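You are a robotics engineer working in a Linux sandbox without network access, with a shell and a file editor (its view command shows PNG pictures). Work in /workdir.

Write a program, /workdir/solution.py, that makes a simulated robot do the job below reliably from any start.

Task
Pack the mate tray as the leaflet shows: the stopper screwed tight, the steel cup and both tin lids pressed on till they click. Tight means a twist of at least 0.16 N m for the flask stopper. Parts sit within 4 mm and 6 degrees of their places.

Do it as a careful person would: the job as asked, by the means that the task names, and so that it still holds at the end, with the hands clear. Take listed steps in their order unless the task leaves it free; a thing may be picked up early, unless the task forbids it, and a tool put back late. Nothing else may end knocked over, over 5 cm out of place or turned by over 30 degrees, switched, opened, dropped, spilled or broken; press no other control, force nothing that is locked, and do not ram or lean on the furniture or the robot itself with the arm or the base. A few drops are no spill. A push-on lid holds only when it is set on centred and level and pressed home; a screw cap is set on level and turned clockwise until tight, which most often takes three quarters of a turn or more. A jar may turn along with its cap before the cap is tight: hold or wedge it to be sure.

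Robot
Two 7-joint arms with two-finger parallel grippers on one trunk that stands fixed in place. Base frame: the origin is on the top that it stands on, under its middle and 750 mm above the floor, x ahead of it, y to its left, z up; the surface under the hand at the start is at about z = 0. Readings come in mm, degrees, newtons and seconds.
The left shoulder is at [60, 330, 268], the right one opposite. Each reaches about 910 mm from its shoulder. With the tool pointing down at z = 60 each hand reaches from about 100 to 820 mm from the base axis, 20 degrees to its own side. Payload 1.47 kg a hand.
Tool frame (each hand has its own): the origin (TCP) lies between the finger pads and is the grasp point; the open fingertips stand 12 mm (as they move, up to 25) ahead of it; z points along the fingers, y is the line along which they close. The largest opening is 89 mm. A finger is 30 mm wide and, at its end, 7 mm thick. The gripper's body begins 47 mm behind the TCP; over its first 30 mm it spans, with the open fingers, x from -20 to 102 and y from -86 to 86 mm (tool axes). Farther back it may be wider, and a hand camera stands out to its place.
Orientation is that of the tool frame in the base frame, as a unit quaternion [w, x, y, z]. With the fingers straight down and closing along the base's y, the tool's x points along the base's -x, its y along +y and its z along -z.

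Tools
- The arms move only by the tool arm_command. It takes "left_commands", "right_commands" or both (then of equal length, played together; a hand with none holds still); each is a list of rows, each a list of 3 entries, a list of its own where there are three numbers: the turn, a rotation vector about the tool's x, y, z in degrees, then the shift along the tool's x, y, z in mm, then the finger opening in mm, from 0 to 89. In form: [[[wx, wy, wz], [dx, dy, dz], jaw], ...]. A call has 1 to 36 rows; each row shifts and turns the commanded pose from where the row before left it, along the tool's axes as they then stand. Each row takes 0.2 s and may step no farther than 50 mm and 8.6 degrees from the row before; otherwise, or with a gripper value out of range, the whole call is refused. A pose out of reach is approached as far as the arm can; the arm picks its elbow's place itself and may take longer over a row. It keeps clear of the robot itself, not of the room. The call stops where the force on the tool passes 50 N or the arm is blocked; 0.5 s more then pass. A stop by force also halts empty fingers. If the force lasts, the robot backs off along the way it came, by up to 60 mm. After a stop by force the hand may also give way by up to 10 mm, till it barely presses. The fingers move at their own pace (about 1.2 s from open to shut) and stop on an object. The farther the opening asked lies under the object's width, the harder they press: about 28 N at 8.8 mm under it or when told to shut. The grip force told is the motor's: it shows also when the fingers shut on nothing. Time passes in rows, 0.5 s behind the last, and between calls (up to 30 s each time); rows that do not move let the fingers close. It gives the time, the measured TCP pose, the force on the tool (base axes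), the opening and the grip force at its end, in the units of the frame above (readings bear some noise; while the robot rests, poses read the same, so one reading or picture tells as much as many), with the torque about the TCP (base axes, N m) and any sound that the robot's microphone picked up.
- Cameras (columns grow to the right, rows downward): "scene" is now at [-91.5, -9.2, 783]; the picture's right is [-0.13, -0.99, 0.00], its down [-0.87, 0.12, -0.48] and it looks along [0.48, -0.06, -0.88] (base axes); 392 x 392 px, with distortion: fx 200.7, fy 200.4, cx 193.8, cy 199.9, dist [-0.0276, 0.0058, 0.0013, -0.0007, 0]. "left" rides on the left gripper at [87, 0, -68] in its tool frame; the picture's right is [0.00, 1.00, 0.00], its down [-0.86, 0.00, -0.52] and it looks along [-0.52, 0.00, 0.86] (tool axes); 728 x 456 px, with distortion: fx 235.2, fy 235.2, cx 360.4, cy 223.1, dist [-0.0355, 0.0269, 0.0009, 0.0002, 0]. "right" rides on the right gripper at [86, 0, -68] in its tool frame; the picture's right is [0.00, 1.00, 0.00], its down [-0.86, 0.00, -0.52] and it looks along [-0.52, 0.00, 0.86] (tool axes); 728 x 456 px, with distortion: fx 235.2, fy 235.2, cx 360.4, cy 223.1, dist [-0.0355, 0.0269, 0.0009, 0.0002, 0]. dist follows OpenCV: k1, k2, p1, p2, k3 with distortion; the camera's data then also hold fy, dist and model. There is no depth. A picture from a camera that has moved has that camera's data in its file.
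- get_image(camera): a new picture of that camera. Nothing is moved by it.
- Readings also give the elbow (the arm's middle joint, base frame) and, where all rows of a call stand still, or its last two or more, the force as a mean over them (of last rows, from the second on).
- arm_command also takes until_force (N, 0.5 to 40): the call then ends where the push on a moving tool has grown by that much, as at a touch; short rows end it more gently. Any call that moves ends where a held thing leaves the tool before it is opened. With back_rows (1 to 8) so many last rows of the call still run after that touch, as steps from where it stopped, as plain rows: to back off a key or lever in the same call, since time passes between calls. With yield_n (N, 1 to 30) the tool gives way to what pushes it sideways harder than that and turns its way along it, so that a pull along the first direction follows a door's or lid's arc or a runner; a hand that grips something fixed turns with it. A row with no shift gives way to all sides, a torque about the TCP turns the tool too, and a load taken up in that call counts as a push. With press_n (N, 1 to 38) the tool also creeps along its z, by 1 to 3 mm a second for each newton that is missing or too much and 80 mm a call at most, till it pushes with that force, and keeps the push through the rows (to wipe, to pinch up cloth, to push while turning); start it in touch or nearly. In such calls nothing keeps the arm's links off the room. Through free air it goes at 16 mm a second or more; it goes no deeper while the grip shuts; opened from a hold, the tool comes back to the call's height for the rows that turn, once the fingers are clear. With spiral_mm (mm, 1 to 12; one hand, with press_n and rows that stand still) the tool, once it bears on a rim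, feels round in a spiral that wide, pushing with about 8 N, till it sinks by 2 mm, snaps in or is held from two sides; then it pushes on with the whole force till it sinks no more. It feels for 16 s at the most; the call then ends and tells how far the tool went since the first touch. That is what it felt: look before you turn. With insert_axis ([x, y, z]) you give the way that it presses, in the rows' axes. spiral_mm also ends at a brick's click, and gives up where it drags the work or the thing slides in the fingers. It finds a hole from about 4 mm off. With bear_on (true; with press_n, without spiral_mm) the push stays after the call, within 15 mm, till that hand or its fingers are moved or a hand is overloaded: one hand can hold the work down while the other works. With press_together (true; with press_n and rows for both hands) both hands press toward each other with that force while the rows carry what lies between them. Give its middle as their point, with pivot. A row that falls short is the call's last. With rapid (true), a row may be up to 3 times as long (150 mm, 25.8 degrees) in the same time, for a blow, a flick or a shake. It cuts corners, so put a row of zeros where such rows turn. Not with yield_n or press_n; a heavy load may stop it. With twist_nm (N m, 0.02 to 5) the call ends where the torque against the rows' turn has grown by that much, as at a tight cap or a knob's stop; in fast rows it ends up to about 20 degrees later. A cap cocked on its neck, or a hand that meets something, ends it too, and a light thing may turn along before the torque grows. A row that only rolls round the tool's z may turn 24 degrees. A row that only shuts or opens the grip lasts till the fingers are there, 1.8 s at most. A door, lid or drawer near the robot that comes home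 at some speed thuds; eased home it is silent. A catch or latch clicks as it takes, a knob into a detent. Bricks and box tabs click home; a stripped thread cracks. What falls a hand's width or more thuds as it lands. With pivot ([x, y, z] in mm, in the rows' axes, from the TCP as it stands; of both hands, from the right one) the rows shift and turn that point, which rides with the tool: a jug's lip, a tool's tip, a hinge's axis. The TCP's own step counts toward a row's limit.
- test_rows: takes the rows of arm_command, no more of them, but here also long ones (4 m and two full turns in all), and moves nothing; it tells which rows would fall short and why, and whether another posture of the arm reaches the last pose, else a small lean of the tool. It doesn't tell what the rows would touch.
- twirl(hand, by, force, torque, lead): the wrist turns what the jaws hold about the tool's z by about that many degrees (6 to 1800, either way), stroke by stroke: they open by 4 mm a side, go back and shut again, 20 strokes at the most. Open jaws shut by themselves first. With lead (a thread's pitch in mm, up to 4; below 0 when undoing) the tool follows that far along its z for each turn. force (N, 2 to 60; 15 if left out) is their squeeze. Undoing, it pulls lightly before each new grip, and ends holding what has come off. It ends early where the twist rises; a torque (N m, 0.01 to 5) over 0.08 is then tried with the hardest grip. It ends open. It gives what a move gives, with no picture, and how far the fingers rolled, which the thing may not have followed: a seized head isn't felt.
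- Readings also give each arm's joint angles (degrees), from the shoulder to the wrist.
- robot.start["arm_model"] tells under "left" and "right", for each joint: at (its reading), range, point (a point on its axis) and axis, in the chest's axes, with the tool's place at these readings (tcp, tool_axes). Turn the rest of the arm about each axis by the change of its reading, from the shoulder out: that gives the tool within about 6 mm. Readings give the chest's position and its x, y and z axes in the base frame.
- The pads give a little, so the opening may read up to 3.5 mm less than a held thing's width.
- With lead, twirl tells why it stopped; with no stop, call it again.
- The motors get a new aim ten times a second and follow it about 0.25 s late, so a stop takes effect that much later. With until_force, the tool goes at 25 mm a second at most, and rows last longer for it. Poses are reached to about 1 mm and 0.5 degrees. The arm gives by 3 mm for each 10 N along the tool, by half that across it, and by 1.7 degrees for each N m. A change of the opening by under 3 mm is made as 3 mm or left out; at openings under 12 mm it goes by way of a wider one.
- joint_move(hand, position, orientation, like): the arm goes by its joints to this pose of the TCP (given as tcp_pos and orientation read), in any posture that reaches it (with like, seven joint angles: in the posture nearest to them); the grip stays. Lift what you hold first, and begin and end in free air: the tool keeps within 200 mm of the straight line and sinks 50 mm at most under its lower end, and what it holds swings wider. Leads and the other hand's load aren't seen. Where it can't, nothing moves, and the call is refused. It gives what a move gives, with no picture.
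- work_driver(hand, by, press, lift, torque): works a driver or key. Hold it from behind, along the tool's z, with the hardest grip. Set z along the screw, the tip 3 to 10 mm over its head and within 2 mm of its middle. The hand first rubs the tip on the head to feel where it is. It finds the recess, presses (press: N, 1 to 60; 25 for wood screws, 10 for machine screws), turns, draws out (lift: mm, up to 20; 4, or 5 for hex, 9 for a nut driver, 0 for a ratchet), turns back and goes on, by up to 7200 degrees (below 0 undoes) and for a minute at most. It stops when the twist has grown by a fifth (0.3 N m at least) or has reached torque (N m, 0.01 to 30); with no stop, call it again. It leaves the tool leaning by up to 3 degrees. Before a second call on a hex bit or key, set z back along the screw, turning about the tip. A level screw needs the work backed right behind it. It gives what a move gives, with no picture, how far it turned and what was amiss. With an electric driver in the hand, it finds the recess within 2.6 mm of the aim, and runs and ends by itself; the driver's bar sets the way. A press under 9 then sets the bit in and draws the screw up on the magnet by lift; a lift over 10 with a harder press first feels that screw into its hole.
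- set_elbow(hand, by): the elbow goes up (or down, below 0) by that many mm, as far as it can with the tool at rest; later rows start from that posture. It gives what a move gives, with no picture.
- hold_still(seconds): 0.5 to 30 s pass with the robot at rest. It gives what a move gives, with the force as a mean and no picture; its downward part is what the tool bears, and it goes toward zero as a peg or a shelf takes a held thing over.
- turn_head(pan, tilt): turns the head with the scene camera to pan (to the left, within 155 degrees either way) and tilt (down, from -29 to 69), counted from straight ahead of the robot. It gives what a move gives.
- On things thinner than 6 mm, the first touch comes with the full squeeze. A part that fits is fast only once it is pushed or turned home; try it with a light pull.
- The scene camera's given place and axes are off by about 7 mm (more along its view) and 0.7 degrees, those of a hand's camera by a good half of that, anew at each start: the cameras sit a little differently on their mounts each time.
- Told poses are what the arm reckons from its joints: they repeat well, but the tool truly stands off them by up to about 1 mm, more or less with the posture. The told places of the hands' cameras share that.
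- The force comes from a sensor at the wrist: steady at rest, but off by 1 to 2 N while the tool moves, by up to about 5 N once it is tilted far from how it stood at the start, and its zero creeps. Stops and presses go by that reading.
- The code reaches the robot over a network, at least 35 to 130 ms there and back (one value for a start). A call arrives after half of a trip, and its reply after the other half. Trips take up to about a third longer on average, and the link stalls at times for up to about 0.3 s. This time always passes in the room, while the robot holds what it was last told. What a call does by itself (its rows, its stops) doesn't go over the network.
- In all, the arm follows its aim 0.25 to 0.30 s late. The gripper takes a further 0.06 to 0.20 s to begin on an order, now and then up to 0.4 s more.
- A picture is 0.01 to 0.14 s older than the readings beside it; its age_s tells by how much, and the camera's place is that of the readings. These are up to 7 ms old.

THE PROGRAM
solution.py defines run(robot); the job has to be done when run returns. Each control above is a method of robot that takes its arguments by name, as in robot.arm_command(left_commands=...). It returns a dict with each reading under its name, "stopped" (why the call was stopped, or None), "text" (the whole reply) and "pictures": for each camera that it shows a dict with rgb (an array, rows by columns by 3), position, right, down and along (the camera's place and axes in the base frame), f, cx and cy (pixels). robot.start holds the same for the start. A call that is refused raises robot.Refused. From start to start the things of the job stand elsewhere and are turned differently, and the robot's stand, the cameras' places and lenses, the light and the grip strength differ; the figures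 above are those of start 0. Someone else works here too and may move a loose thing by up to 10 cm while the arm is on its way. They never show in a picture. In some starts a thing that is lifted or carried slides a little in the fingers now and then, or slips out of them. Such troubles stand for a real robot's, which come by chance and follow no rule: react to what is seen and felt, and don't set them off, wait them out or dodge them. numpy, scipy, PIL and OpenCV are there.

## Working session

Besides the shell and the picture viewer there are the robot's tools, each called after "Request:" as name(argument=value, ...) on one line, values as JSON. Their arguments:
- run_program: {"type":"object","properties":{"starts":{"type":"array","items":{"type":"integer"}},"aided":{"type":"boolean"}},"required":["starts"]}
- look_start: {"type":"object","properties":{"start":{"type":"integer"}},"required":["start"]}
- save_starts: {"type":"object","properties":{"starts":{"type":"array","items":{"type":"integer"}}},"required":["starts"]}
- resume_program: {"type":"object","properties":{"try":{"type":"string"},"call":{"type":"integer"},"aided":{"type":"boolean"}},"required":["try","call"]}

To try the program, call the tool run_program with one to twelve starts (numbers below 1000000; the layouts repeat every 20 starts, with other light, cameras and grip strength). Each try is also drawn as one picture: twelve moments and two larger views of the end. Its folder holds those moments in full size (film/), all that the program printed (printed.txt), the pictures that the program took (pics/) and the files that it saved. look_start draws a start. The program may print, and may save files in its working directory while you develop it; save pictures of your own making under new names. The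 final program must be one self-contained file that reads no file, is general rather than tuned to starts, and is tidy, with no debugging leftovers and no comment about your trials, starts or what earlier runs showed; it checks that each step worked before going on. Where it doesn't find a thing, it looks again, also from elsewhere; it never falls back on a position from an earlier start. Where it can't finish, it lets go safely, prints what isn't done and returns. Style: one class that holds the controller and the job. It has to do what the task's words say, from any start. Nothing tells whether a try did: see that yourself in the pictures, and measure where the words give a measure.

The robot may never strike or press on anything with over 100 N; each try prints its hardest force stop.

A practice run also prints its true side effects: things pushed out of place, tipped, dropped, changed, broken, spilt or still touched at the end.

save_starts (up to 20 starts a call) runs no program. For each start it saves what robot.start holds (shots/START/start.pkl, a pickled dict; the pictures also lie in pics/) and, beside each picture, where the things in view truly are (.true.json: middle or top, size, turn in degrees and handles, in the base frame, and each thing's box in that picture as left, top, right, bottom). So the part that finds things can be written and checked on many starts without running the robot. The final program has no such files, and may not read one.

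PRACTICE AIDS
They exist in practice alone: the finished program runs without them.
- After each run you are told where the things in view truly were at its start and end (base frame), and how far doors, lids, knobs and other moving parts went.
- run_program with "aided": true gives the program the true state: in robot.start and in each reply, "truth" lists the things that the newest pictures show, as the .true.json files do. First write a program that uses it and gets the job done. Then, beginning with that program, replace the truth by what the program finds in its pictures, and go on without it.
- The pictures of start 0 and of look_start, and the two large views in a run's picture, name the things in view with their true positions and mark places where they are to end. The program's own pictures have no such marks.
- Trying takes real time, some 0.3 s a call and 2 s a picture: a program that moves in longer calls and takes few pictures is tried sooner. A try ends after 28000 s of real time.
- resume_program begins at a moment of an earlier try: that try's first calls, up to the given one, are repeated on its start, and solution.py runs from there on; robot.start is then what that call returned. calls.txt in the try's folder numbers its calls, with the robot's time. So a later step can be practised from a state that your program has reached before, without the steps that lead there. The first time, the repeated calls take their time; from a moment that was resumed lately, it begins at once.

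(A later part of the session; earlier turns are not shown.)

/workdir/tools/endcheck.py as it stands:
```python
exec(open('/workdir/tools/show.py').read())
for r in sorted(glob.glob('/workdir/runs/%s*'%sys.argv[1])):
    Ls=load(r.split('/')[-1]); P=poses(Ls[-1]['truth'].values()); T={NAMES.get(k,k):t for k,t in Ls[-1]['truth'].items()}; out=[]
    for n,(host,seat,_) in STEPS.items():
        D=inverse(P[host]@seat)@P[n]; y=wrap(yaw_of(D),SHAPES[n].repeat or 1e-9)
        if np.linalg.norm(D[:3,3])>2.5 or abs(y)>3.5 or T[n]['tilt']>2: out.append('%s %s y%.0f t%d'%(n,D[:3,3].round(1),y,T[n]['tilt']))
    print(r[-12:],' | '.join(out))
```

Request:
run_program(starts=[121,122,123,124,125,126,127,128,129,130,133,135], aided=true)

```text
start 121: the program ran to its end; ended at 1133 s after 568 calls; force stops 0; side effects: none; picture: runs/048_start121/film.png
truly, at the start (base frame, mm): mate tray middle [292.0, -85.0, 22.0], turned 175.0 degrees; pale divider middle [281.0, 93.0, 29.0], turned -64.0 degrees; blue divider middle [317.0, 111.0, 29.0], turned -64.0 degrees; small gourd middle [533.0, 199.0, 38.0], turned 34.0 degrees; small yerba tin middle [352.0, -502.0, 44.0], turned 80.0 degrees; small sugar tin middle [620.0, -346.0, 44.0], turned 45.0 degrees; small flask middle [317.0, 217.0, 76.0], turned -2.0 degrees; steel straw middle [357.0, -329.0, 86.0], turned -87.0 degrees; straw brush middle [361.0, -383.0, 70.0], turned -87.0 degrees; yerba tin lid middle [252.0, -312.0, 14.0], turned 174.0 degrees; sugar tin lid middle [159.0, -245.0, 14.0], turned 122.0 degrees; flask stopper middle [486.0, -162.0, 14.0], turned -158.0 degrees; steel cup middle [328.0, 341.0, 18.0], turned 136.0 degrees; divider stand middle [299.0, 102.0, 9.0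], turned -64.0 degrees; leaflet middle [640.0, -68.0, 133.0], turned -91.0 degrees; cracker box middle [655.0, 380.0, 53.0], turned -83.0 degrees
truly, at the end (base frame, mm): mate tray middle [291.0, -85.0, 22.0], turned 175.0 degrees; pale divider middle [307.0, -86.0, 31.0], turned -5.0 degrees; blue divider middle [307.0, -86.0, 31.0], turned -95.0 degrees; small gourd middle [341.0, -57.0, 46.0], turned 29.0 degrees; small yerba tin middle [272.0, -116.0, 52.0], turned -8.0 degrees; small sugar tin middle [277.0, -51.0, 52.0], turned -9.0 degrees; small flask middle [335.0, -122.0, 84.0], turned 101.0 degrees; steel straw middle [222.0, -45.0, 88.0], turned 174.0 degrees; straw brush middle [215.0, -110.0, 72.0], turned 149.0 degrees; yerba tin lid middle [272.0, -116.0, 100.0], turned 94.0 degrees; sugar tin lid middle [277.0, -51.0, 100.0], turned 146.0 degrees; steel cup middle [335.0, -122.0, 163.0], turned 131.0 degrees
sugar tin : the right hand fell short: stopped in row 4 (right hand): the held thing left the tool; th
cup : the cup isn't where it was expected
The tray is packed.

start 122: the program ran to its end; ended at 963 s after 544 calls; force stops 0; side effects: none; picture: runs/048_start122/film.png
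truly, at the start (base frame, mm): mate tray middle [348.0, -82.0, 22.0], turned -91.0 degrees; pale divider middle [343.0, 210.0, 29.0], turned -97.0 degrees; blue divider middle [383.0, 205.0, 29.0], turned -97.0 degrees; small gourd middle [486.0, 78.0, 38.0], turned -116.0 degrees; small yerba tin middle [464.0, -234.0, 44.0], turned 1.0 degrees; small sugar tin middle [183.0, -148.0, 44.0], turned -102.0 degrees; small flask middle [383.0, 81.0, 76.0], turned -75.0 degrees; steel straw middle [354.0, -282.0, 86.0], turned -73.0 degrees; straw brush middle [371.0, -333.0, 70.0], turned -73.0 degrees; yerba tin lid middle [223.0, -289.0, 14.0], turned 174.0 degrees; sugar tin lid middle [483.0, -469.0, 14.0], turned 79.0 degrees; flask stopper middle [202.0, -7.0, 14.0], turned -60.0 degrees; steel cup middle [337.0, 333.0, 18.0], turned -112.0 degrees; divider stand middle [363.0, 207.0, 9.0], turned -97.0 degrees; drilled block middle [363.0, -308.0, 20.0], turned -73.0 degrees; leaflet middle [638.0, -86.0, 133.0], turned -90.0 degrees
truly, at the end (base frame, mm): mate tray middle [348.0, -82.0, 22.0], turned -92.0 degrees; pale divider middle [349.0, -66.0, 31.0], turned -91.0 degrees; blue divider middle [349.0, -66.0, 31.0], turned 178.0 degrees; small gourd middle [317.0, -33.0, 46.0], turned -163.0 degrees; small yerba tin middle [379.0, -100.0, 52.0], turned 85.0 degrees; small sugar tin middle [316.0, -98.0, 52.0], turned -91.0 degrees; small flask middle [381.0, -36.0, 84.0], turned -7.0 degrees; steel straw middle [313.0, -154.0, 88.0], turned -92.0 degrees; straw brush middle [378.0, -156.0, 72.0], turned -91.0 degrees; yerba tin lid middle [379.0, -100.0, 100.0], turned 172.0 degrees; sugar tin lid middle [316.0, -98.0, 100.0], turned 134.0 degrees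; steel cup middle [381.0, -36.0, 163.0], turned -126.0 degrees
The tray is packed.

start 123: the program ran to its end; ended at 939 s after 513 calls; force stops 0; side effects: none; picture: runs/048_start123/film.png
truly, at the start (base frame, mm): mate tray middle [274.0, -239.0, 22.0], turned 168.0 degrees; pale divider middle [238.0, 29.0, 29.0], turned -67.0 degrees; blue divider middle [275.0, 45.0, 29.0], turned -67.0 degrees; small gourd middle [139.0, 60.0, 38.0], turned 138.0 degrees; small yerba tin middle [470.0, -163.0, 44.0], turned 28.0 degrees; small sugar tin middle [165.0, -412.0, 44.0], turned 13.0 degrees; small flask middle [391.0, 152.0, 76.0], turned -127.0 degrees; steel straw middle [418.0, -446.0, 86.0], turned -77.0 degrees; straw brush middle [431.0, -499.0, 70.0], turned -77.0 degrees; yerba tin lid middle [353.0, -86.0, 14.0], turned 96.0 degrees; sugar tin lid middle [466.0, -267.0, 14.0], turned -117.0 degrees; flask stopper middle [443.0, -51.0, 14.0], turned 0.0 degrees; steel cup middle [309.0, 254.0, 18.0], turned 153.0 degrees; leaflet middle [639.0, -150.0, 133.0], turned -90.0 degrees; drilled block middle [425.0, -473.0, 20.0], turned -77.0 degrees; divider stand middle [257.0, 37.0, 9.0], turned -67.0 degrees
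truly, at the end (base frame, mm): mate tray middle [275.0, -239.0, 22.0], turned 168.0 degrees; pale divider middle [290.0, -243.0, 31.0], turned 168.0 degrees; blue divider middle [290.0, -243.0, 31.0], turned -102.0 degrees; small gourd middle [328.0, -217.0, 46.0], turned 141.0 degrees; small yerba tin middle [252.0, -268.0, 52.0], turned -10.0 degrees; small sugar tin middle [265.0, -205.0, 52.0], turned 169.0 degrees; small flask middle [314.0, -280.0, 84.0], turned -90.0 degrees; steel straw middle [210.0, -192.0, 88.0], turned 168.0 degrees; straw brush middle [197.0, -256.0, 72.0], turned -132.0 degrees; yerba tin lid middle [252.0, -268.0, 100.0], turned 69.0 degrees; sugar tin lid middle [265.0, -205.0, 100.0], turned -113.0 degrees; flask stopper middle [314.0, -280.0, 161.0], turned -144.0 degrees; steel cup middle [314.0, -280.0, 163.0], turned 141.0 degrees
The tray is packed.

start 124: the program ran to its end; ended at 882 s after 506 calls; force stops 0; side effects: none; picture: runs/048_start124/film.png
truly, at the start (base frame, mm): mate tray middle [331.0, 52.0, 22.0], turned -94.0 degrees; pale divider middle [359.0, 298.0, 29.0], turned -65.0 degrees; blue divider middle [395.0, 314.0, 29.0], turned -65.0 degrees; small gourd middle [483.0, 207.0, 38.0], turned 12.0 degrees; small yerba tin middle [247.0, -124.0, 44.0], turned -77.0 degrees; small sugar tin middle [488.0, 51.0, 44.0], turned -58.0 degrees; small flask middle [176.0, 274.0, 76.0], turned -79.0 degrees; steel straw middle [418.0, -97.0, 86.0], turned -53.0 degrees; straw brush middle [451.0, -139.0, 70.0], turned -53.0 degrees; yerba tin lid middle [149.0, -23.0, 14.0], turned 104.0 degrees; sugar tin lid middle [162.0, -139.0, 14.0], turned -100.0 degrees; flask stopper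 middle [258.0, 287.0, 14.0], turned -170.0 degrees; steel cup middle [180.0, 144.0, 18.0], turned 52.0 degrees; leaflet middle [639.0, 50.0, 133.0], turned -90.0 degrees; cracker box middle [655.0, 530.0, 53.0], turned -83.0 degrees; drilled block middle [435.0, -118.0, 20.0], turned -53.0 degrees
truly, at the end (base frame, mm): mate tray middle [331.0, 53.0, 22.0], turned -94.0 degrees; pale divider middle [331.0, 69.0, 31.0], turned -94.0 degrees; blue divider middle [331.0, 69.0, 31.0], turned -4.0 degrees; small gourd middle [302.0, 104.0, 46.0], turned 8.0 degrees; small yerba tin middle [362.0, 34.0, 52.0], turned -95.0 degrees; small sugar tin middle [298.0, 39.0, 52.0], turned -94.0 degrees; small flask middle [364.0, 97.0, 84.0], turned -39.0 degrees; steel straw middle [293.0, -17.0, 88.0], turned -94.0 degrees; straw brush middle [358.0, -22.0, 72.0], turned -94.0 degrees; yerba tin lid middle [362.0, 34.0, 100.0], turned 101.0 degrees; sugar tin lid middle [298.0, 39.0, 100.0], turned -100.0 degrees; steel cup middle [364.0, 97.0, 163.0], turned 64.0 degrees
The tray is packed.

start 125: the program ran to its end; ended at 933 s after 510 calls; force stops 0; side effects: none; picture: runs/048_start125/film.png
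truly, at the start (base frame, mm): mate tray middle [286.0, -5.0, 22.0], turned -83.0 degrees; pale divider middle [120.0, 212.0, 29.0], turned -105.0 degrees; blue divider middle [159.0, 202.0, 29.0], turned -105.0 degrees; small gourd middle [304.0, 353.0, 38.0], turned 44.0 degrees; small yerba tin middle [437.0, 12.0, 44.0], turned -117.0 degrees; small sugar tin middle [279.0, -379.0, 44.0], turned -166.0 degrees; small flask middle [318.0, 214.0, 76.0], turned -76.0 degrees; steel straw middle [420.0, -184.0, 86.0], turned -113.0 degrees; straw brush middle [400.0, -234.0, 70.0], turned -113.0 degrees; yerba tin lid middle [146.0, -214.0, 14.0], turned -141.0 degrees; sugar tin lid middle [259.0, -201.0, 14.0], turned 108.0 degrees; flask stopper middle [410.0, 285.0, 14.0], turned 103.0 degrees; steel cup middle [418.0, 187.0, 18.0], turned 40.0 degrees; leaflet middle [589.0, 0.0, 133.0], turned -90.0 degrees; cracker box middle [605.0, 480.0, 53.0], turned -83.0 degrees; drilled block middle [410.0, -209.0, 20.0], turned -113.0 degrees
truly, at the end (base frame, mm): mate tray middle [287.0, -5.0, 22.0], turned -83.0 degrees; pale divider middle [285.0, 11.0, 31.0], turned 97.0 degrees; blue divider middle [285.0, 11.0, 31.0], turned -173.0 degrees; small gourd middle [250.0, 40.0, 46.0], turned 125.0 degrees; small yerba tin middle [321.0, -17.0, 52.0], turned -84.0 degrees; small sugar tin middle [257.0, -23.0, 52.0], turned -86.0 degrees; small flask middle [313.0, 48.0, 84.0], turned -34.0 degrees; steel straw middle [262.0, -81.0, 88.0], turned -83.0 degrees; straw brush middle [326.0, -73.0, 72.0], turned -98.0 degrees; yerba tin lid middle [321.0, -17.0, 100.0], turned 136.0 degrees; sugar tin lid middle [257.0, -23.0, 100.0], turned 115.0 degrees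; steel cup middle [313.0, 48.0, 163.0], turned 47.0 degrees
The tray is packed.

start 126: the program ran to its end; ended at 906 s after 511 calls; force stops 0; side effects: none; picture: runs/048_start126/film.png
truly, at the start (base frame, mm): mate tray middle [317.0, -234.0, 22.0], turned -96.0 degrees; pale divider middle [88.0, 35.0, 29.0], turned -103.0 degrees; blue divider middle [128.0, 26.0, 29.0], turned -103.0 degrees; small gourd middle [388.0, 159.0, 38.0], turned 50.0 degrees; small yerba tin middle [461.0, -503.0, 44.0], turned -93.0 degrees; small sugar tin middle [261.0, -388.0, 44.0], turned 90.0 degrees; small flask middle [260.0, -83.0, 76.0], turned -150.0 degrees; steel straw middle [405.0, -376.0, 86.0], turned -72.0 degrees; straw brush middle [423.0, -428.0, 70.0], turned -72.0 degrees; yerba tin lid middle [323.0, -556.0, 14.0], turned 146.0 degrees; flask stopper middle [162.0, -182.0, 14.0], turned -128.0 degrees; steel cup middle [350.0, 33.0, 18.0], turned 58.0 degrees; leaflet middle [583.0, -137.0, 133.0], turned -91.0 degrees; drilled block middle [414.0, -402.0, 20.0], turned -72.0 degrees; cracker box middle [605.0, 330.0, 53.0], turned -83.0 degrees
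truly, at the end (base frame, mm): mate tray middle [318.0, -235.0, 22.0], turned -96.0 degrees; pale divider middle [320.0, -219.0, 31.0], turned -96.0 degrees; blue divider middle [320.0, -219.0, 31.0], turned 174.0 degrees; small gourd middle [291.0, -183.0, 46.0], turned 43.0 degrees; small yerba tin middle [347.0, -255.0, 52.0], turned -97.0 degrees; small sugar tin middle [284.0, -248.0, 52.0], turned 84.0 degrees; small flask middle [354.0, -191.0, 84.0], turned -47.0 degrees; steel straw middle [277.0, -303.0, 88.0], turned -96.0 degrees; straw brush middle [341.0, -311.0, 72.0], turned -97.0 degrees; yerba tin lid middle [347.0, -255.0, 100.0], turned 140.0 degrees; sugar tin lid middle [284.0, -248.0, 100.0], turned -89.0 degrees; flask stopper middle [354.0, -191.0, 161.0], turned 23.0 degrees; steel cup middle [354.0, -191.0, 163.0], turned 52.0 degrees
The tray is packed.

start 127: the program ran to its end; ended at 1081 s after 577 calls; force stops 0; side effects: none; picture: runs/048_start127/film.png
truly, at the start (base frame, mm): mate tray middle [246.0, -171.0, 22.0], turned 29.0 degrees; pale divider middle [290.0, 51.0, 29.0], turned -83.0 degrees; blue divider middle [330.0, 56.0, 29.0], turned -83.0 degrees; small gourd middle [310.0, 210.0, 38.0], turned -136.0 degrees; small yerba tin middle [373.0, -550.0, 44.0], turned -89.0 degrees; small sugar tin middle [359.0, -464.0, 44.0], turned 151.0 degrees; small flask middle [534.0, 158.0, 76.0], turned -94.0 degrees; steel straw middle [497.0, -385.0, 86.0], turned -93.0 degrees; straw brush middle [495.0, -439.0, 70.0], turned -93.0 degrees; yerba tin lid middle [211.0, -356.0, 14.0], turned 119.0 degrees; sugar tin lid middle [118.0, -465.0, 14.0], turned -145.0 degrees; flask stopper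 middle [459.0, -104.0, 14.0], turned 124.0 degrees; steel cup middle [422.0, -306.0, 18.0], turned -174.0 degrees; divider stand middle [310.0, 54.0, 9.0], turned -83.0 degrees; drilled block middle [497.0, -412.0, 20.0], turned -93.0 degrees; leaflet middle [643.0, -153.0, 133.0], turned -92.0 degrees
truly, at the end (base frame, mm): mate tray middle [247.0, -171.0, 22.0], turned 29.0 degrees; pale divider middle [233.0, -179.0, 31.0], turned -151.0 degrees; blue divider middle [233.0, -179.0, 31.0], turned -61.0 degrees; small gourd middle [220.0, -223.0, 46.0], turned -138.0 degrees; small yerba tin middle [246.0, -135.0, 52.0], turned 26.0 degrees; small sugar tin middle [276.0, -191.0, 52.0], turned -147.0 degrees; small flask middle [189.0, -167.0, 84.0], turned -119.0 degrees; steel straw middle [327.0, -165.0, 88.0], turned 29.0 degrees; straw brush middle [295.0, -108.0, 72.0], turned 16.0 degrees; yerba tin lid middle [246.0, -135.0, 100.0], turned -107.0 degrees; sugar tin lid middle [276.0, -191.0, 100.0], turned -26.0 degrees; steel cup middle [189.0, -167.0, 163.0], turned -146.0 degrees
yerba tin : the yerba tin isn't where it was expected
The tray is packed.

start 128: the program ran to its end; ended at 973 s after 528 calls; force stops 0; side effects: none; picture: runs/048_start128/film.png
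truly, at the start (base frame, mm): mate tray middle [412.0, 178.0, 22.0], turned -96.0 degrees; pale divider middle [209.0, 252.0, 29.0], turned -79.0 degrees; blue divider middle [249.0, 260.0, 29.0], turned -79.0 degrees; small gourd middle [427.0, 481.0, 38.0], turned -130.0 degrees; small yerba tin middle [255.0, 79.0, 44.0], turned 3.0 degrees; small sugar tin middle [356.0, -293.0, 44.0], turned 51.0 degrees; small flask middle [478.0, 9.0, 76.0], turned -18.0 degrees; steel straw middle [456.0, -132.0, 86.0], turned -100.0 degrees; straw brush middle [448.0, -185.0, 70.0], turned -100.0 degrees; yerba tin lid middle [309.0, -84.0, 14.0], turned -97.0 degrees; sugar tin lid middle [281.0, -168.0, 14.0], turned -70.0 degrees; flask stopper middle [170.0, -24.0, 14.0], turned -30.0 degrees; steel cup middle [344.0, 332.0, 18.0], turned -123.0 degrees; leaflet middle [639.0, 50.0, 133.0], turned -90.0 degrees; drilled block middle [452.0, -159.0, 20.0], turned -100.0 degrees; cracker box middle [655.0, 530.0, 53.0], turned -83.0 degrees
truly, at the end (base frame, mm): mate tray middle [411.0, 177.0, 22.0], turned -96.0 degrees; pale divider middle [412.0, 193.0, 31.0], turned 84.0 degrees; blue divider middle [413.0, 193.0, 31.0], turned 174.0 degrees; small gourd middle [383.0, 229.0, 46.0], turned -136.0 degrees; small yerba tin middle [442.0, 158.0, 52.0], turned 85.0 degrees; small sugar tin middle [378.0, 164.0, 52.0], turned 83.0 degrees; small flask middle [447.0, 222.0, 84.0], turned 87.0 degrees; steel straw middle [371.0, 108.0, 88.0], turned -95.0 degrees; straw brush middle [436.0, 101.0, 72.0], turned -94.0 degrees; yerba tin lid middle [442.0, 158.0, 100.0], turned -102.0 degrees; sugar tin lid middle [378.0, 164.0, 100.0], turned -75.0 degrees; steel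 cup middle [447.0, 222.0, 163.0], turned 157.0 degrees
gourd : the gourd isn't where it was expected
The tray is packed.

start 129: the program ran to its end; ended at 1089 s after 611 calls; force stops 0; side effects: none; picture: runs/048_start129/film.png
truly, at the start (base frame, mm): mate tray middle [271.0, -276.0, 22.0], turned 2.0 degrees; pale divider middle [75.0, -115.0, 29.0], turned -124.0 degrees; blue divider middle [108.0, -137.0, 29.0], turned -124.0 degrees; small gourd middle [289.0, 1.0, 38.0], turned -48.0 degrees; small yerba tin middle [420.0, -322.0, 44.0], turned 21.0 degrees; small sugar tin middle [245.0, -478.0, 44.0], turned -14.0 degrees; small flask middle [331.0, -129.0, 76.0], turned 129.0 degrees; steel straw middle [371.0, -449.0, 86.0], turned -121.0 degrees; straw brush middle [345.0, -496.0, 70.0], turned -121.0 degrees; yerba tin lid middle [54.0, -648.0, 14.0], turned 116.0 degrees; sugar tin lid middle [14.0, -445.0, 14.0], turned -70.0 degrees; flask stopper middle [412.0, -237.0, 14.0], turned 126.0 degrees; steel cup middle [487.0, -2.0, 18.0], turned 82.0 degrees; drilled block middle [358.0, -473.0, 20.0], turned -121.0 degrees; leaflet middle [588.0, -276.0, 133.0], turned -91.0 degrees; cracker box middle [605.0, 180.0, 53.0], turned -83.0 degrees
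truly, at the end (base frame, mm): mate tray middle [271.0, -276.0, 22.0], turned 2.0 degrees; pale divider middle [254.0, -277.0, 31.0], turned 2.0 degrees; blue divider middle [255.0, -276.0, 31.0], turned -88.0 degrees; small gourd middle [223.0, -309.0, 46.0], turned 43.0 degrees; small yerba tin middle [286.0, -244.0, 52.0], turned 2.0 degrees; small sugar tin middle [289.0, -308.0, 52.0], turned 2.0 degrees; small flask middle [223.0, -245.0, 84.0], turned 131.0 degrees; steel straw middle [344.0, -308.0, 88.0], turned 2.0 degrees; straw brush middle [343.0, -242.0, 72.0], turned -13.0 degrees; yerba tin lid middle [286.0, -244.0, 100.0], turned 133.0 degrees; sugar tin lid middle [289.0, -308.0, 100.0], turned 6.0 degrees; steel cup middle [223.0, -245.0, 163.0], turned -5.0 degrees
The tray is packed.

start 130: the program ran to its end; ended at 980 s after 546 calls; force stops 0; side effects: none; picture: runs/048_start130/film.png
truly, at the start (base frame, mm): mate tray middle [339.0, -163.0, 22.0], turned -92.0 degrees; pale divider middle [223.0, 90.0, 29.0], turned -96.0 degrees; blue divider middle [262.0, 86.0, 29.0], turned -96.0 degrees; small gourd middle [238.0, 214.0, 38.0], turned -73.0 degrees; small yerba tin middle [475.0, -283.0, 44.0], turned 30.0 degrees; small sugar tin middle [179.0, -139.0, 44.0], turned -140.0 degrees; small flask middle [354.0, 99.0, 76.0], turned 94.0 degrees; steel straw middle [324.0, -329.0, 86.0], turned -83.0 degrees; straw brush middle [331.0, -383.0, 70.0], turned -83.0 degrees; yerba tin lid middle [78.0, -107.0, 14.0], turned -40.0 degrees; sugar tin lid middle [149.0, -395.0, 14.0], turned -10.0 degrees; flask stopper middle [489.0, -180.0, 14.0], turned 101.0 degrees; steel cup middle [418.0,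 -22.0, 18.0], turned 14.0 degrees; drilled block middle [328.0, -356.0, 20.0], turned -83.0 degrees; leaflet middle [640.0, -109.0, 133.0], turned -90.0 degrees; divider stand middle [243.0, 88.0, 9.0], turned -96.0 degrees
truly, at the end (base frame, mm): mate tray middle [339.0, -163.0, 22.0], turned -92.0 degrees; pale divider middle [340.0, -147.0, 31.0], turned -92.0 degrees; blue divider middle [340.0, -147.0, 31.0], turned -2.0 degrees; small gourd middle [308.0, -114.0, 46.0], turned -75.0 degrees; small yerba tin middle [370.0, -180.0, 52.0], turned 88.0 degrees; small sugar tin middle [307.0, -178.0, 52.0], turned -90.0 degrees; small flask middle [372.0, -116.0, 84.0], turned 129.0 degrees; steel straw middle [305.0, -235.0, 88.0], turned -92.0 degrees; straw brush middle [369.0, -237.0, 72.0], turned -91.0 degrees; yerba tin lid middle [370.0, -180.0, 100.0], turned -42.0 degrees; sugar tin lid middle [307.0, -178.0, 100.0], turned 99.0 degrees; steel cup middle [372.0, -116.0, 163.0], turned -2.0 degrees
The tray is packed.

start 133: the program ran to its end; ended at 909 s after 496 calls; force stops 0; side effects: none; picture: runs/048_start133/film.png
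truly, at the start (base frame, mm): mate tray middle [338.0, -82.0, 22.0], turned -87.0 degrees; pale divider middle [246.0, 132.0, 29.0], turned -91.0 degrees; blue divider middle [286.0, 131.0, 29.0], turned -91.0 degrees; small gourd middle [374.0, 288.0, 38.0], turned 12.0 degrees; small yerba tin middle [480.0, -223.0, 44.0], turned 32.0 degrees; small sugar tin middle [507.0, -481.0, 44.0], turned 35.0 degrees; small flask middle [131.0, -121.0, 76.0], turned 143.0 degrees; steel straw middle [471.0, -304.0, 86.0], turned -92.0 degrees; straw brush middle [470.0, -358.0, 70.0], turned -92.0 degrees; yerba tin lid middle [392.0, -224.0, 14.0], turned -89.0 degrees; sugar tin lid middle [335.0, -385.0, 14.0], turned -76.0 degrees; flask stopper middle [237.0, -225.0, 14.0], turned 23.0 degrees; steel cup middle [541.0, 254.0, 18.0], turned -88.0 degrees; drilled block middle [471.0, -331.0, 20.0], turned -92.0 degrees; leaflet middle [649.0, -75.0, 133.0], turned -90.0 degrees; divider stand middle [266.0, 131.0, 9.0], turned -91.0 degrees
truly, at the end (base frame, mm): mate tray middle [339.0, -82.0, 22.0], turned -87.0 degrees; pale divider middle [338.0, -66.0, 31.0], turned -87.0 degrees; blue divider middle [338.0, -66.0, 31.0], turned -177.0 degrees; small gourd middle [304.0, -36.0, 46.0], turned -60.0 degrees; small yerba tin middle [372.0, -97.0, 52.0], turned 92.0 degrees; small sugar tin middle [307.0, -99.0, 52.0], turned 92.0 degrees; small flask middle [369.0, -31.0, 84.0], turned -165.0 degrees; steel straw middle [310.0, -156.0, 88.0], turned -87.0 degrees; straw brush middle [374.0, -154.0, 72.0], turned -87.0 degrees; yerba tin lid middle [372.0, -97.0, 100.0], turned -41.0 degrees; sugar tin lid middle [307.0, -99.0, 100.0], turned -14.0 degrees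; steel cup middle [369.0, -31.0, 163.0], turned -53.0 degrees
The tray is packed.

start 135: the program ran to its end; ended at 1018 s after 544 calls; force stops 0; side effects: none; picture: runs/048_start135/film.png
truly, at the start (base frame, mm): mate tray middle [353.0, 15.0, 22.0], turned -72.0 degrees; pale divider middle [165.0, 175.0, 29.0], turned -93.0 degrees; blue divider middle [205.0, 173.0, 29.0], turned -93.0 degrees; small gourd middle [307.0, 393.0, 38.0], turned 3.0 degrees; small yerba tin middle [171.0, -79.0, 44.0], turned 50.0 degrees; small sugar tin middle [275.0, -144.0, 44.0], turned 173.0 degrees; small flask middle [513.0, 391.0, 76.0], turned 56.0 degrees; steel straw middle [397.0, -190.0, 86.0], turned -88.0 degrees; straw brush middle [399.0, -244.0, 70.0], turned -88.0 degrees; yerba tin lid middle [171.0, -255.0, 14.0], turned -127.0 degrees; sugar tin lid middle [394.0, -337.0, 14.0], turned 129.0 degrees; flask stopper middle [101.0, 35.0, 14.0], turned 180.0 degrees; steel cup middle [321.0, 237.0, 18.0], turned 52.0 degrees; leaflet middle [598.0, 68.0, 133.0], turned -85.0 degrees; cracker box middle [655.0, 530.0, 53.0], turned -83.0 degrees; drilled block middle [398.0, -217.0, 20.0], turned -88.0 degrees
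truly, at the end (base frame, mm): mate tray middle [353.0, 16.0, 22.0], turned -72.0 degrees; pale divider middle [348.0, 31.0, 31.0], turned -72.0 degrees; blue divider middle [347.0, 31.0, 31.0], turned -162.0 degrees; small gourd middle [308.0, 52.0, 46.0], turned -69.0 degrees; small yerba tin middle [388.0, 10.0, 52.0], turned 107.0 degrees; small sugar tin middle [327.0, -9.0, 52.0], turned 108.0 degrees; small flask middle [367.0, 71.0, 84.0], turned 95.0 degrees; steel straw middle [344.0, -63.0, 88.0], turned -72.0 degrees; straw brush middle [405.0, -44.0, 72.0], turned -87.0 degrees; yerba tin lid middle [388.0, 10.0, 100.0], turned -19.0 degrees; sugar tin lid middle [327.0, -9.0, 100.0], turned 42.0 degrees; steel cup middle [367.0, 71.0, 163.0], turned 55.0 degrees
yerba tin : the yerba tin isn't where it was expected
The tray is packed.
```

```bash
cd /workdir; python tools/endcheck.py 048; awk '/== straw/,/END/' runs/047_start114/log.txt | grep -av "^  find" | cut -c1-170 | head -40; for r in runs/048_*; do echo -n "$(basename $r | cut -c10-): "; grep -aE "short by" $r/log.txt | grep -a False | awk '{printf "%s:%s ", $4,$3}'; grep -aE "top of" $r/log.txt | awk '{printf "%s ", $NF}'; echo; done
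```

```text
048_start121 sugar tin [ 0.9 -0.7  0. ] y-4 t0
048_start122 
048_start123 
048_start124 flask [ 1.8 -2.1  0. ] y-0 t0
048_start125 
048_start126 
048_start127 sugar tin [-0.3  0.4  0. ] y4 t0
048_start128 
048_start129 
048_start130 
048_start133 
048_start135 
== straw 879.9
KEEP straw call 482
  PLAN straw right cost 3.4 lean 0 grip 0 [ 462. -234.    6.]
   #483 895.0 arm_c r 2  [401.4, 189.3, 224.6] F [0.2, -0.5, -0.3] Tz 0.02 o 21.6   
   #484 898.5 joint r   [461.9, -234.3, 225.3] F [0.2, -0.2, 0.2] Tz 0.02 o 21.6   [13, -10, 1, 128, 0, 62, 88]
  measure straw look 91 moved [1.5, -1.0, -0.0, -0.0, -0.0, -0.0] seen 98 share 0.75 vs truth ([0.7, -1.8, -0.0], 0)
   #487 901.9 arm_c r 8 {'until_force': 5} [461.8, -235.9, 185.5] F [0.1, -0.5, -0.1] Tz 0.01 o 35.6   
  measure straw look 92 moved [0.5, 0.3, -0.0, 0.0, -0.0, 0.0] seen 98 share 0.80 vs truth ([1.1, -2.2, -0.0], 0)
   #490 903.9 joint r   [462.1, -235.5, 185.8] F [0.2, -0.5, -0.3] Tz 0.02 o 35.6   [12, -8, 1, 133, 0, 55, 88]
   #491 906.8 arm_c r 12 {'until_force': 5} [462.1, -235.6, 126.0] F [0.4, -0.7, -0.1] Tz 0.02 o 35.6   
  measure straw look 93 moved [-0.3, 0.2, 0.0, -0.0, 0.0, 0.0] seen 100 share 0.74 vs truth ([1.2, -1.8, -0.0], 0)
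   #494 909.5 arm_c r 1  [462.2, -235.7, 126.3] F [0.4, -0.4, -0.3] Tz 0.01 o 12.0   
   #495 911.0 arm_c r 5  [462.0, -236.0, 186.2] F [0.2, -1.0, 0.0] Tz 0.01 o 12.0   
   #496 912.5 arm_c r 4  [461.1, -235.5, 320.5] F [0.3, -0.6, -0.5] Tz 0.02 o 11.6   
   #497 916.1 joint r   [441.0, 158.2, 320.6] F [0.2, -0.7, -0.2] Tz 0.03 o 11.6   [51, 32, 2, 58, -1, 90, -37]
  held straw look 94 moved [0.0, -0.4, -3.2, 0.1, -0.6, -0.0] True vs truth ([-0.2, 0.1, 2.7], 6)
  measure tray look 94 moved [0.8, 0.4, -0.0, 0.0, -0.0, 0.1] seen 226 share 0.88 vs truth ([-0.6, -0.2, 0.0], 0)
   #500 924.4 arm_c r 31 {'until_force': 5} [466.1, 188.9, 171.9] F [0.2, -0.7, -0.2] Tz 0.02 o 11.6   
  held straw look 95 moved [0.0, 0.5, 0.1, -0.3, 0.0, 0.0] True vs truth ([0.6, 0.3, 3.0], 8)
  measure tray look 95 moved [-0.7, -0.5, 0.0, -0.0, 0.0, -0.0] seen 136 share 0.88 vs truth ([-0.1, -0.9, 0.0], 0)
   #503 926.5 joint r   [465.2, 189.4, 168.6] F [0.4, -0.5, 0.3] Tz 0.02 o 11.6   [50, 41, 2, 68, -2, 70, -36]
   #504 931.5 arm_c r 30 {'until_force': 3} [466.0, 189.6, 128.2] F [0.3, -0.4, 0.9] Tz 0.02 o 11.6 stopped in row 22 (right hand): touch  
  short by 3.0 straw True [0.07, 0.04, 0.02]
   #505 932.7 arm_c r 3  [465.1, 189.3, 128.1] F [0.4, -0.9, 10.9] Tz 0.02 o 11.6   
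   #506 933.9 arm_c r 3  [465.5, 189.7, 128.1] F [0.4, -0.3, 0.7] Tz 0.03 o 11.6   
   #507 934.9 arm_c r 1  [465.6, 189.6, 127.9] F [0.0, -0.5, 0.5] Tz 0.02 o 21.1   
   #508 936.2 arm_c r 4  [466.1, 189.6, 188.8] F [0.3, -0.6, -0.1] Tz 0.02 o 21.1   
  measure straw look 96 moved [1.0, 0.6, -0.0, 0.0, 0.0, 0.0] seen 96 share 0.67 vs truth ([0.1, -0.3, -0.0], 8)
   #511 938.4 arm_c r 2  [466.0, 189.3, 224.1] F [0.3, -0.3, -0.6] Tz 0.02 o 21.1   
   #512 943.0 joint r   [282.1, -46.6, 320.5] F [0.1, -0.5, 0.4] Tz 0.02 o 21.1   [51, -23, 0, 125, 1, 78, -38]
   #513 946.3 joint r   [381.4, -567.2, 330.2] F [-0.1, -0.2, 0.0] Tz 0.02 o 21.1   [-35, -16, -2, 116, 0, 79, -19]
   #514 949.5 joint r   [-191.8, -690.6, 335.2] F [0.3, -0.2, 0.3] Tz 0.02 o 21.1   [-120, -8, -5, 108, -1, 80, 0]
END packed 12 cpu 123 MB 299
121: -0.9 -0.9 -0.4 -1.9 
122: blue:33.0 sugar:6.8 sugar:6.9 -1.7 -1.9 -1.1 -2.6 
123: pale:33.9 blue:33.5 -1.0 -1.7 -0.4 -1.8 
124: blue:32.8 yerba:9.0 yerba:7.4 -1.3 -1.3 -1.2 -2.7 
125: blue:32.9 brush:37.4 -1.2 -1.3 -0.6 -2.0 
126: -0.8 -1.1 -0.3 -1.9 
127: -1.6 -1.4 -1.0 -2.3 
128: pale:33.2 blue:32.8 -1.3 -1.6 -0.7 -2.7 
129: yerba:8.9 yerba:9.3 yerba:9.2 yerba:8.5 -1.4 -1.2 -0.5 -2.1 
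130: sugar:7.5 sugar:6.9 -1.0 -1.0 -1.2 -2.0 
133: sugar:9.1 -1.0 -0.6 -0.7 -2.1 
135: pale:32.7 -1.3 -1.2 -0.8 -2.0 
```

```bash
cd /workdir && cp -r src /tmp/src_048 && cat > solution.py <<'E'
def run(robot):
    print(robot.Refused.__mro__, repr(robot.Refused("no free way")))
    try:
        raise robot.Refused("no free way")
    except (RuntimeError, robot.Refused) as trouble:
        print("caught", trouble)
    try:
        robot.joint_move(hand="left", position=[3000, 0, 300], orientation=[0, 0, 1, 0])
    except robot.Refused as trouble:
        print("refused:", trouble)
    raise SystemError("probe only; not a candidate program")
E
grep -n "Refusal\|RuntimeError as\|except RuntimeError" src/*.py dev/*.py | cut -c1-130
```

```text
src/6_robot.py:26:class Refusal(RuntimeError):
src/6_robot.py:59:            raise Refusal(f"{control} was refused: {refusal}") from None
src/6_robot.py:211:            with suppress(Refusal):
src/6_robot.py:215:        raise Refusal(f"the {hand} hand has no free way")
src/6_robot.py:314:                    with suppress(Refusal):
src/7_job.py:69:        except RuntimeError:
src/7_job.py:349:        with suppress(Refusal):
src/7_job.py:383:            except RuntimeError as trouble:
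src/7_job.py:401:            except RuntimeError as trouble:
dev/aided.py:73:            except RuntimeError: pass
dev/divmap.py:20:        except RuntimeError as e: log('MAP',e); break
```

Request:
run_program(starts=[0], aided=true)

```text
start 0: the program crashed; ended at 0 s after 1 calls; force stops 0; side effects: none; picture: runs/049_start0/film.png
truly, at the start (base frame, mm): mate tray middle [220.0, -62.0, 22.0], turned -94.0 degrees; pale divider middle [168.0, 141.0, 29.0], turned -84.0 degrees; blue divider middle [207.0, 145.0, 29.0], turned -84.0 degrees; small gourd middle [236.0, 299.0, 38.0], turned 117.0 degrees; small yerba tin middle [472.0, -152.0, 44.0], turned 26.0 degrees; small sugar tin middle [408.0, -495.0, 44.0], turned -64.0 degrees; small flask middle [417.0, 255.0, 76.0], turned 68.0 degrees; steel straw middle [360.0, -200.0, 86.0], turned -95.0 degrees; straw brush middle [356.0, -253.0, 70.0], turned -95.0 degrees; yerba tin lid middle [467.0, -324.0, 14.0], turned -89.0 degrees; sugar tin lid middle [247.0, -249.0, 14.0], turned -30.0 degrees; flask stopper middle [388.0, 130.0, 14.0], turned 39.0 degrees; steel cup middle [443.0, 5.0, 18.0], turned -22.0 degrees; drilled block middle [358.0, -227.0, 20.0], turned -95.0 degrees; leaflet middle [639.0, -50.0, 133.0], turned -90.0 degrees; divider stand middle [188.0, 143.0, 9.0], turned -84.0 degrees
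truly, at the end (base frame, mm): mate tray middle [220.0, -62.0, 22.0], turned -94.0 degrees; pale divider middle [168.0, 141.0, 29.0], turned -84.0 degrees; blue divider middle [207.0, 145.0, 29.0], turned -84.0 degrees; small gourd middle [236.0, 299.0, 38.0], turned 117.0 degrees; small yerba tin middle [472.0, -152.0, 44.0], turned 26.0 degrees; small sugar tin middle [408.0, -495.0, 44.0], turned -64.0 degrees; small flask middle [417.0, 255.0, 76.0], turned 68.0 degrees; steel straw middle [360.0, -200.0, 86.0], turned -95.0 degrees; straw brush middle [356.0, -253.0, 70.0], turned -95.0 degrees; yerba tin lid middle [467.0, -324.0, 14.0], turned -89.0 degrees; sugar tin lid middle [247.0, -249.0, 14.0], turned -30.0 degrees; flask stopper middle [388.0, 130.0, 14.0], turned 39.0 degrees; steel cup middle [443.0, 5.0, 18.0], turned -22.0 degrees; drilled block middle [358.0, -227.0, 20.0], turned -95.0 degrees; leaflet middle [639.0, -50.0, 133.0], turned -90.0 degrees; divider stand middle [188.0, 143.0, 9.0], turned -84.0 degrees
(<class '__main__.Refused'>, <class 'Exception'>, <class 'BaseException'>, <class 'object'>) Refused('no free way')
caught no free way
refused: it found no way there; nothing moved
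Traceback (most recent call last):
  File "solution.py", line 11, in run
    raise SystemError("probe only; not a candidate program")
SystemError: probe only; not a candidate program
```

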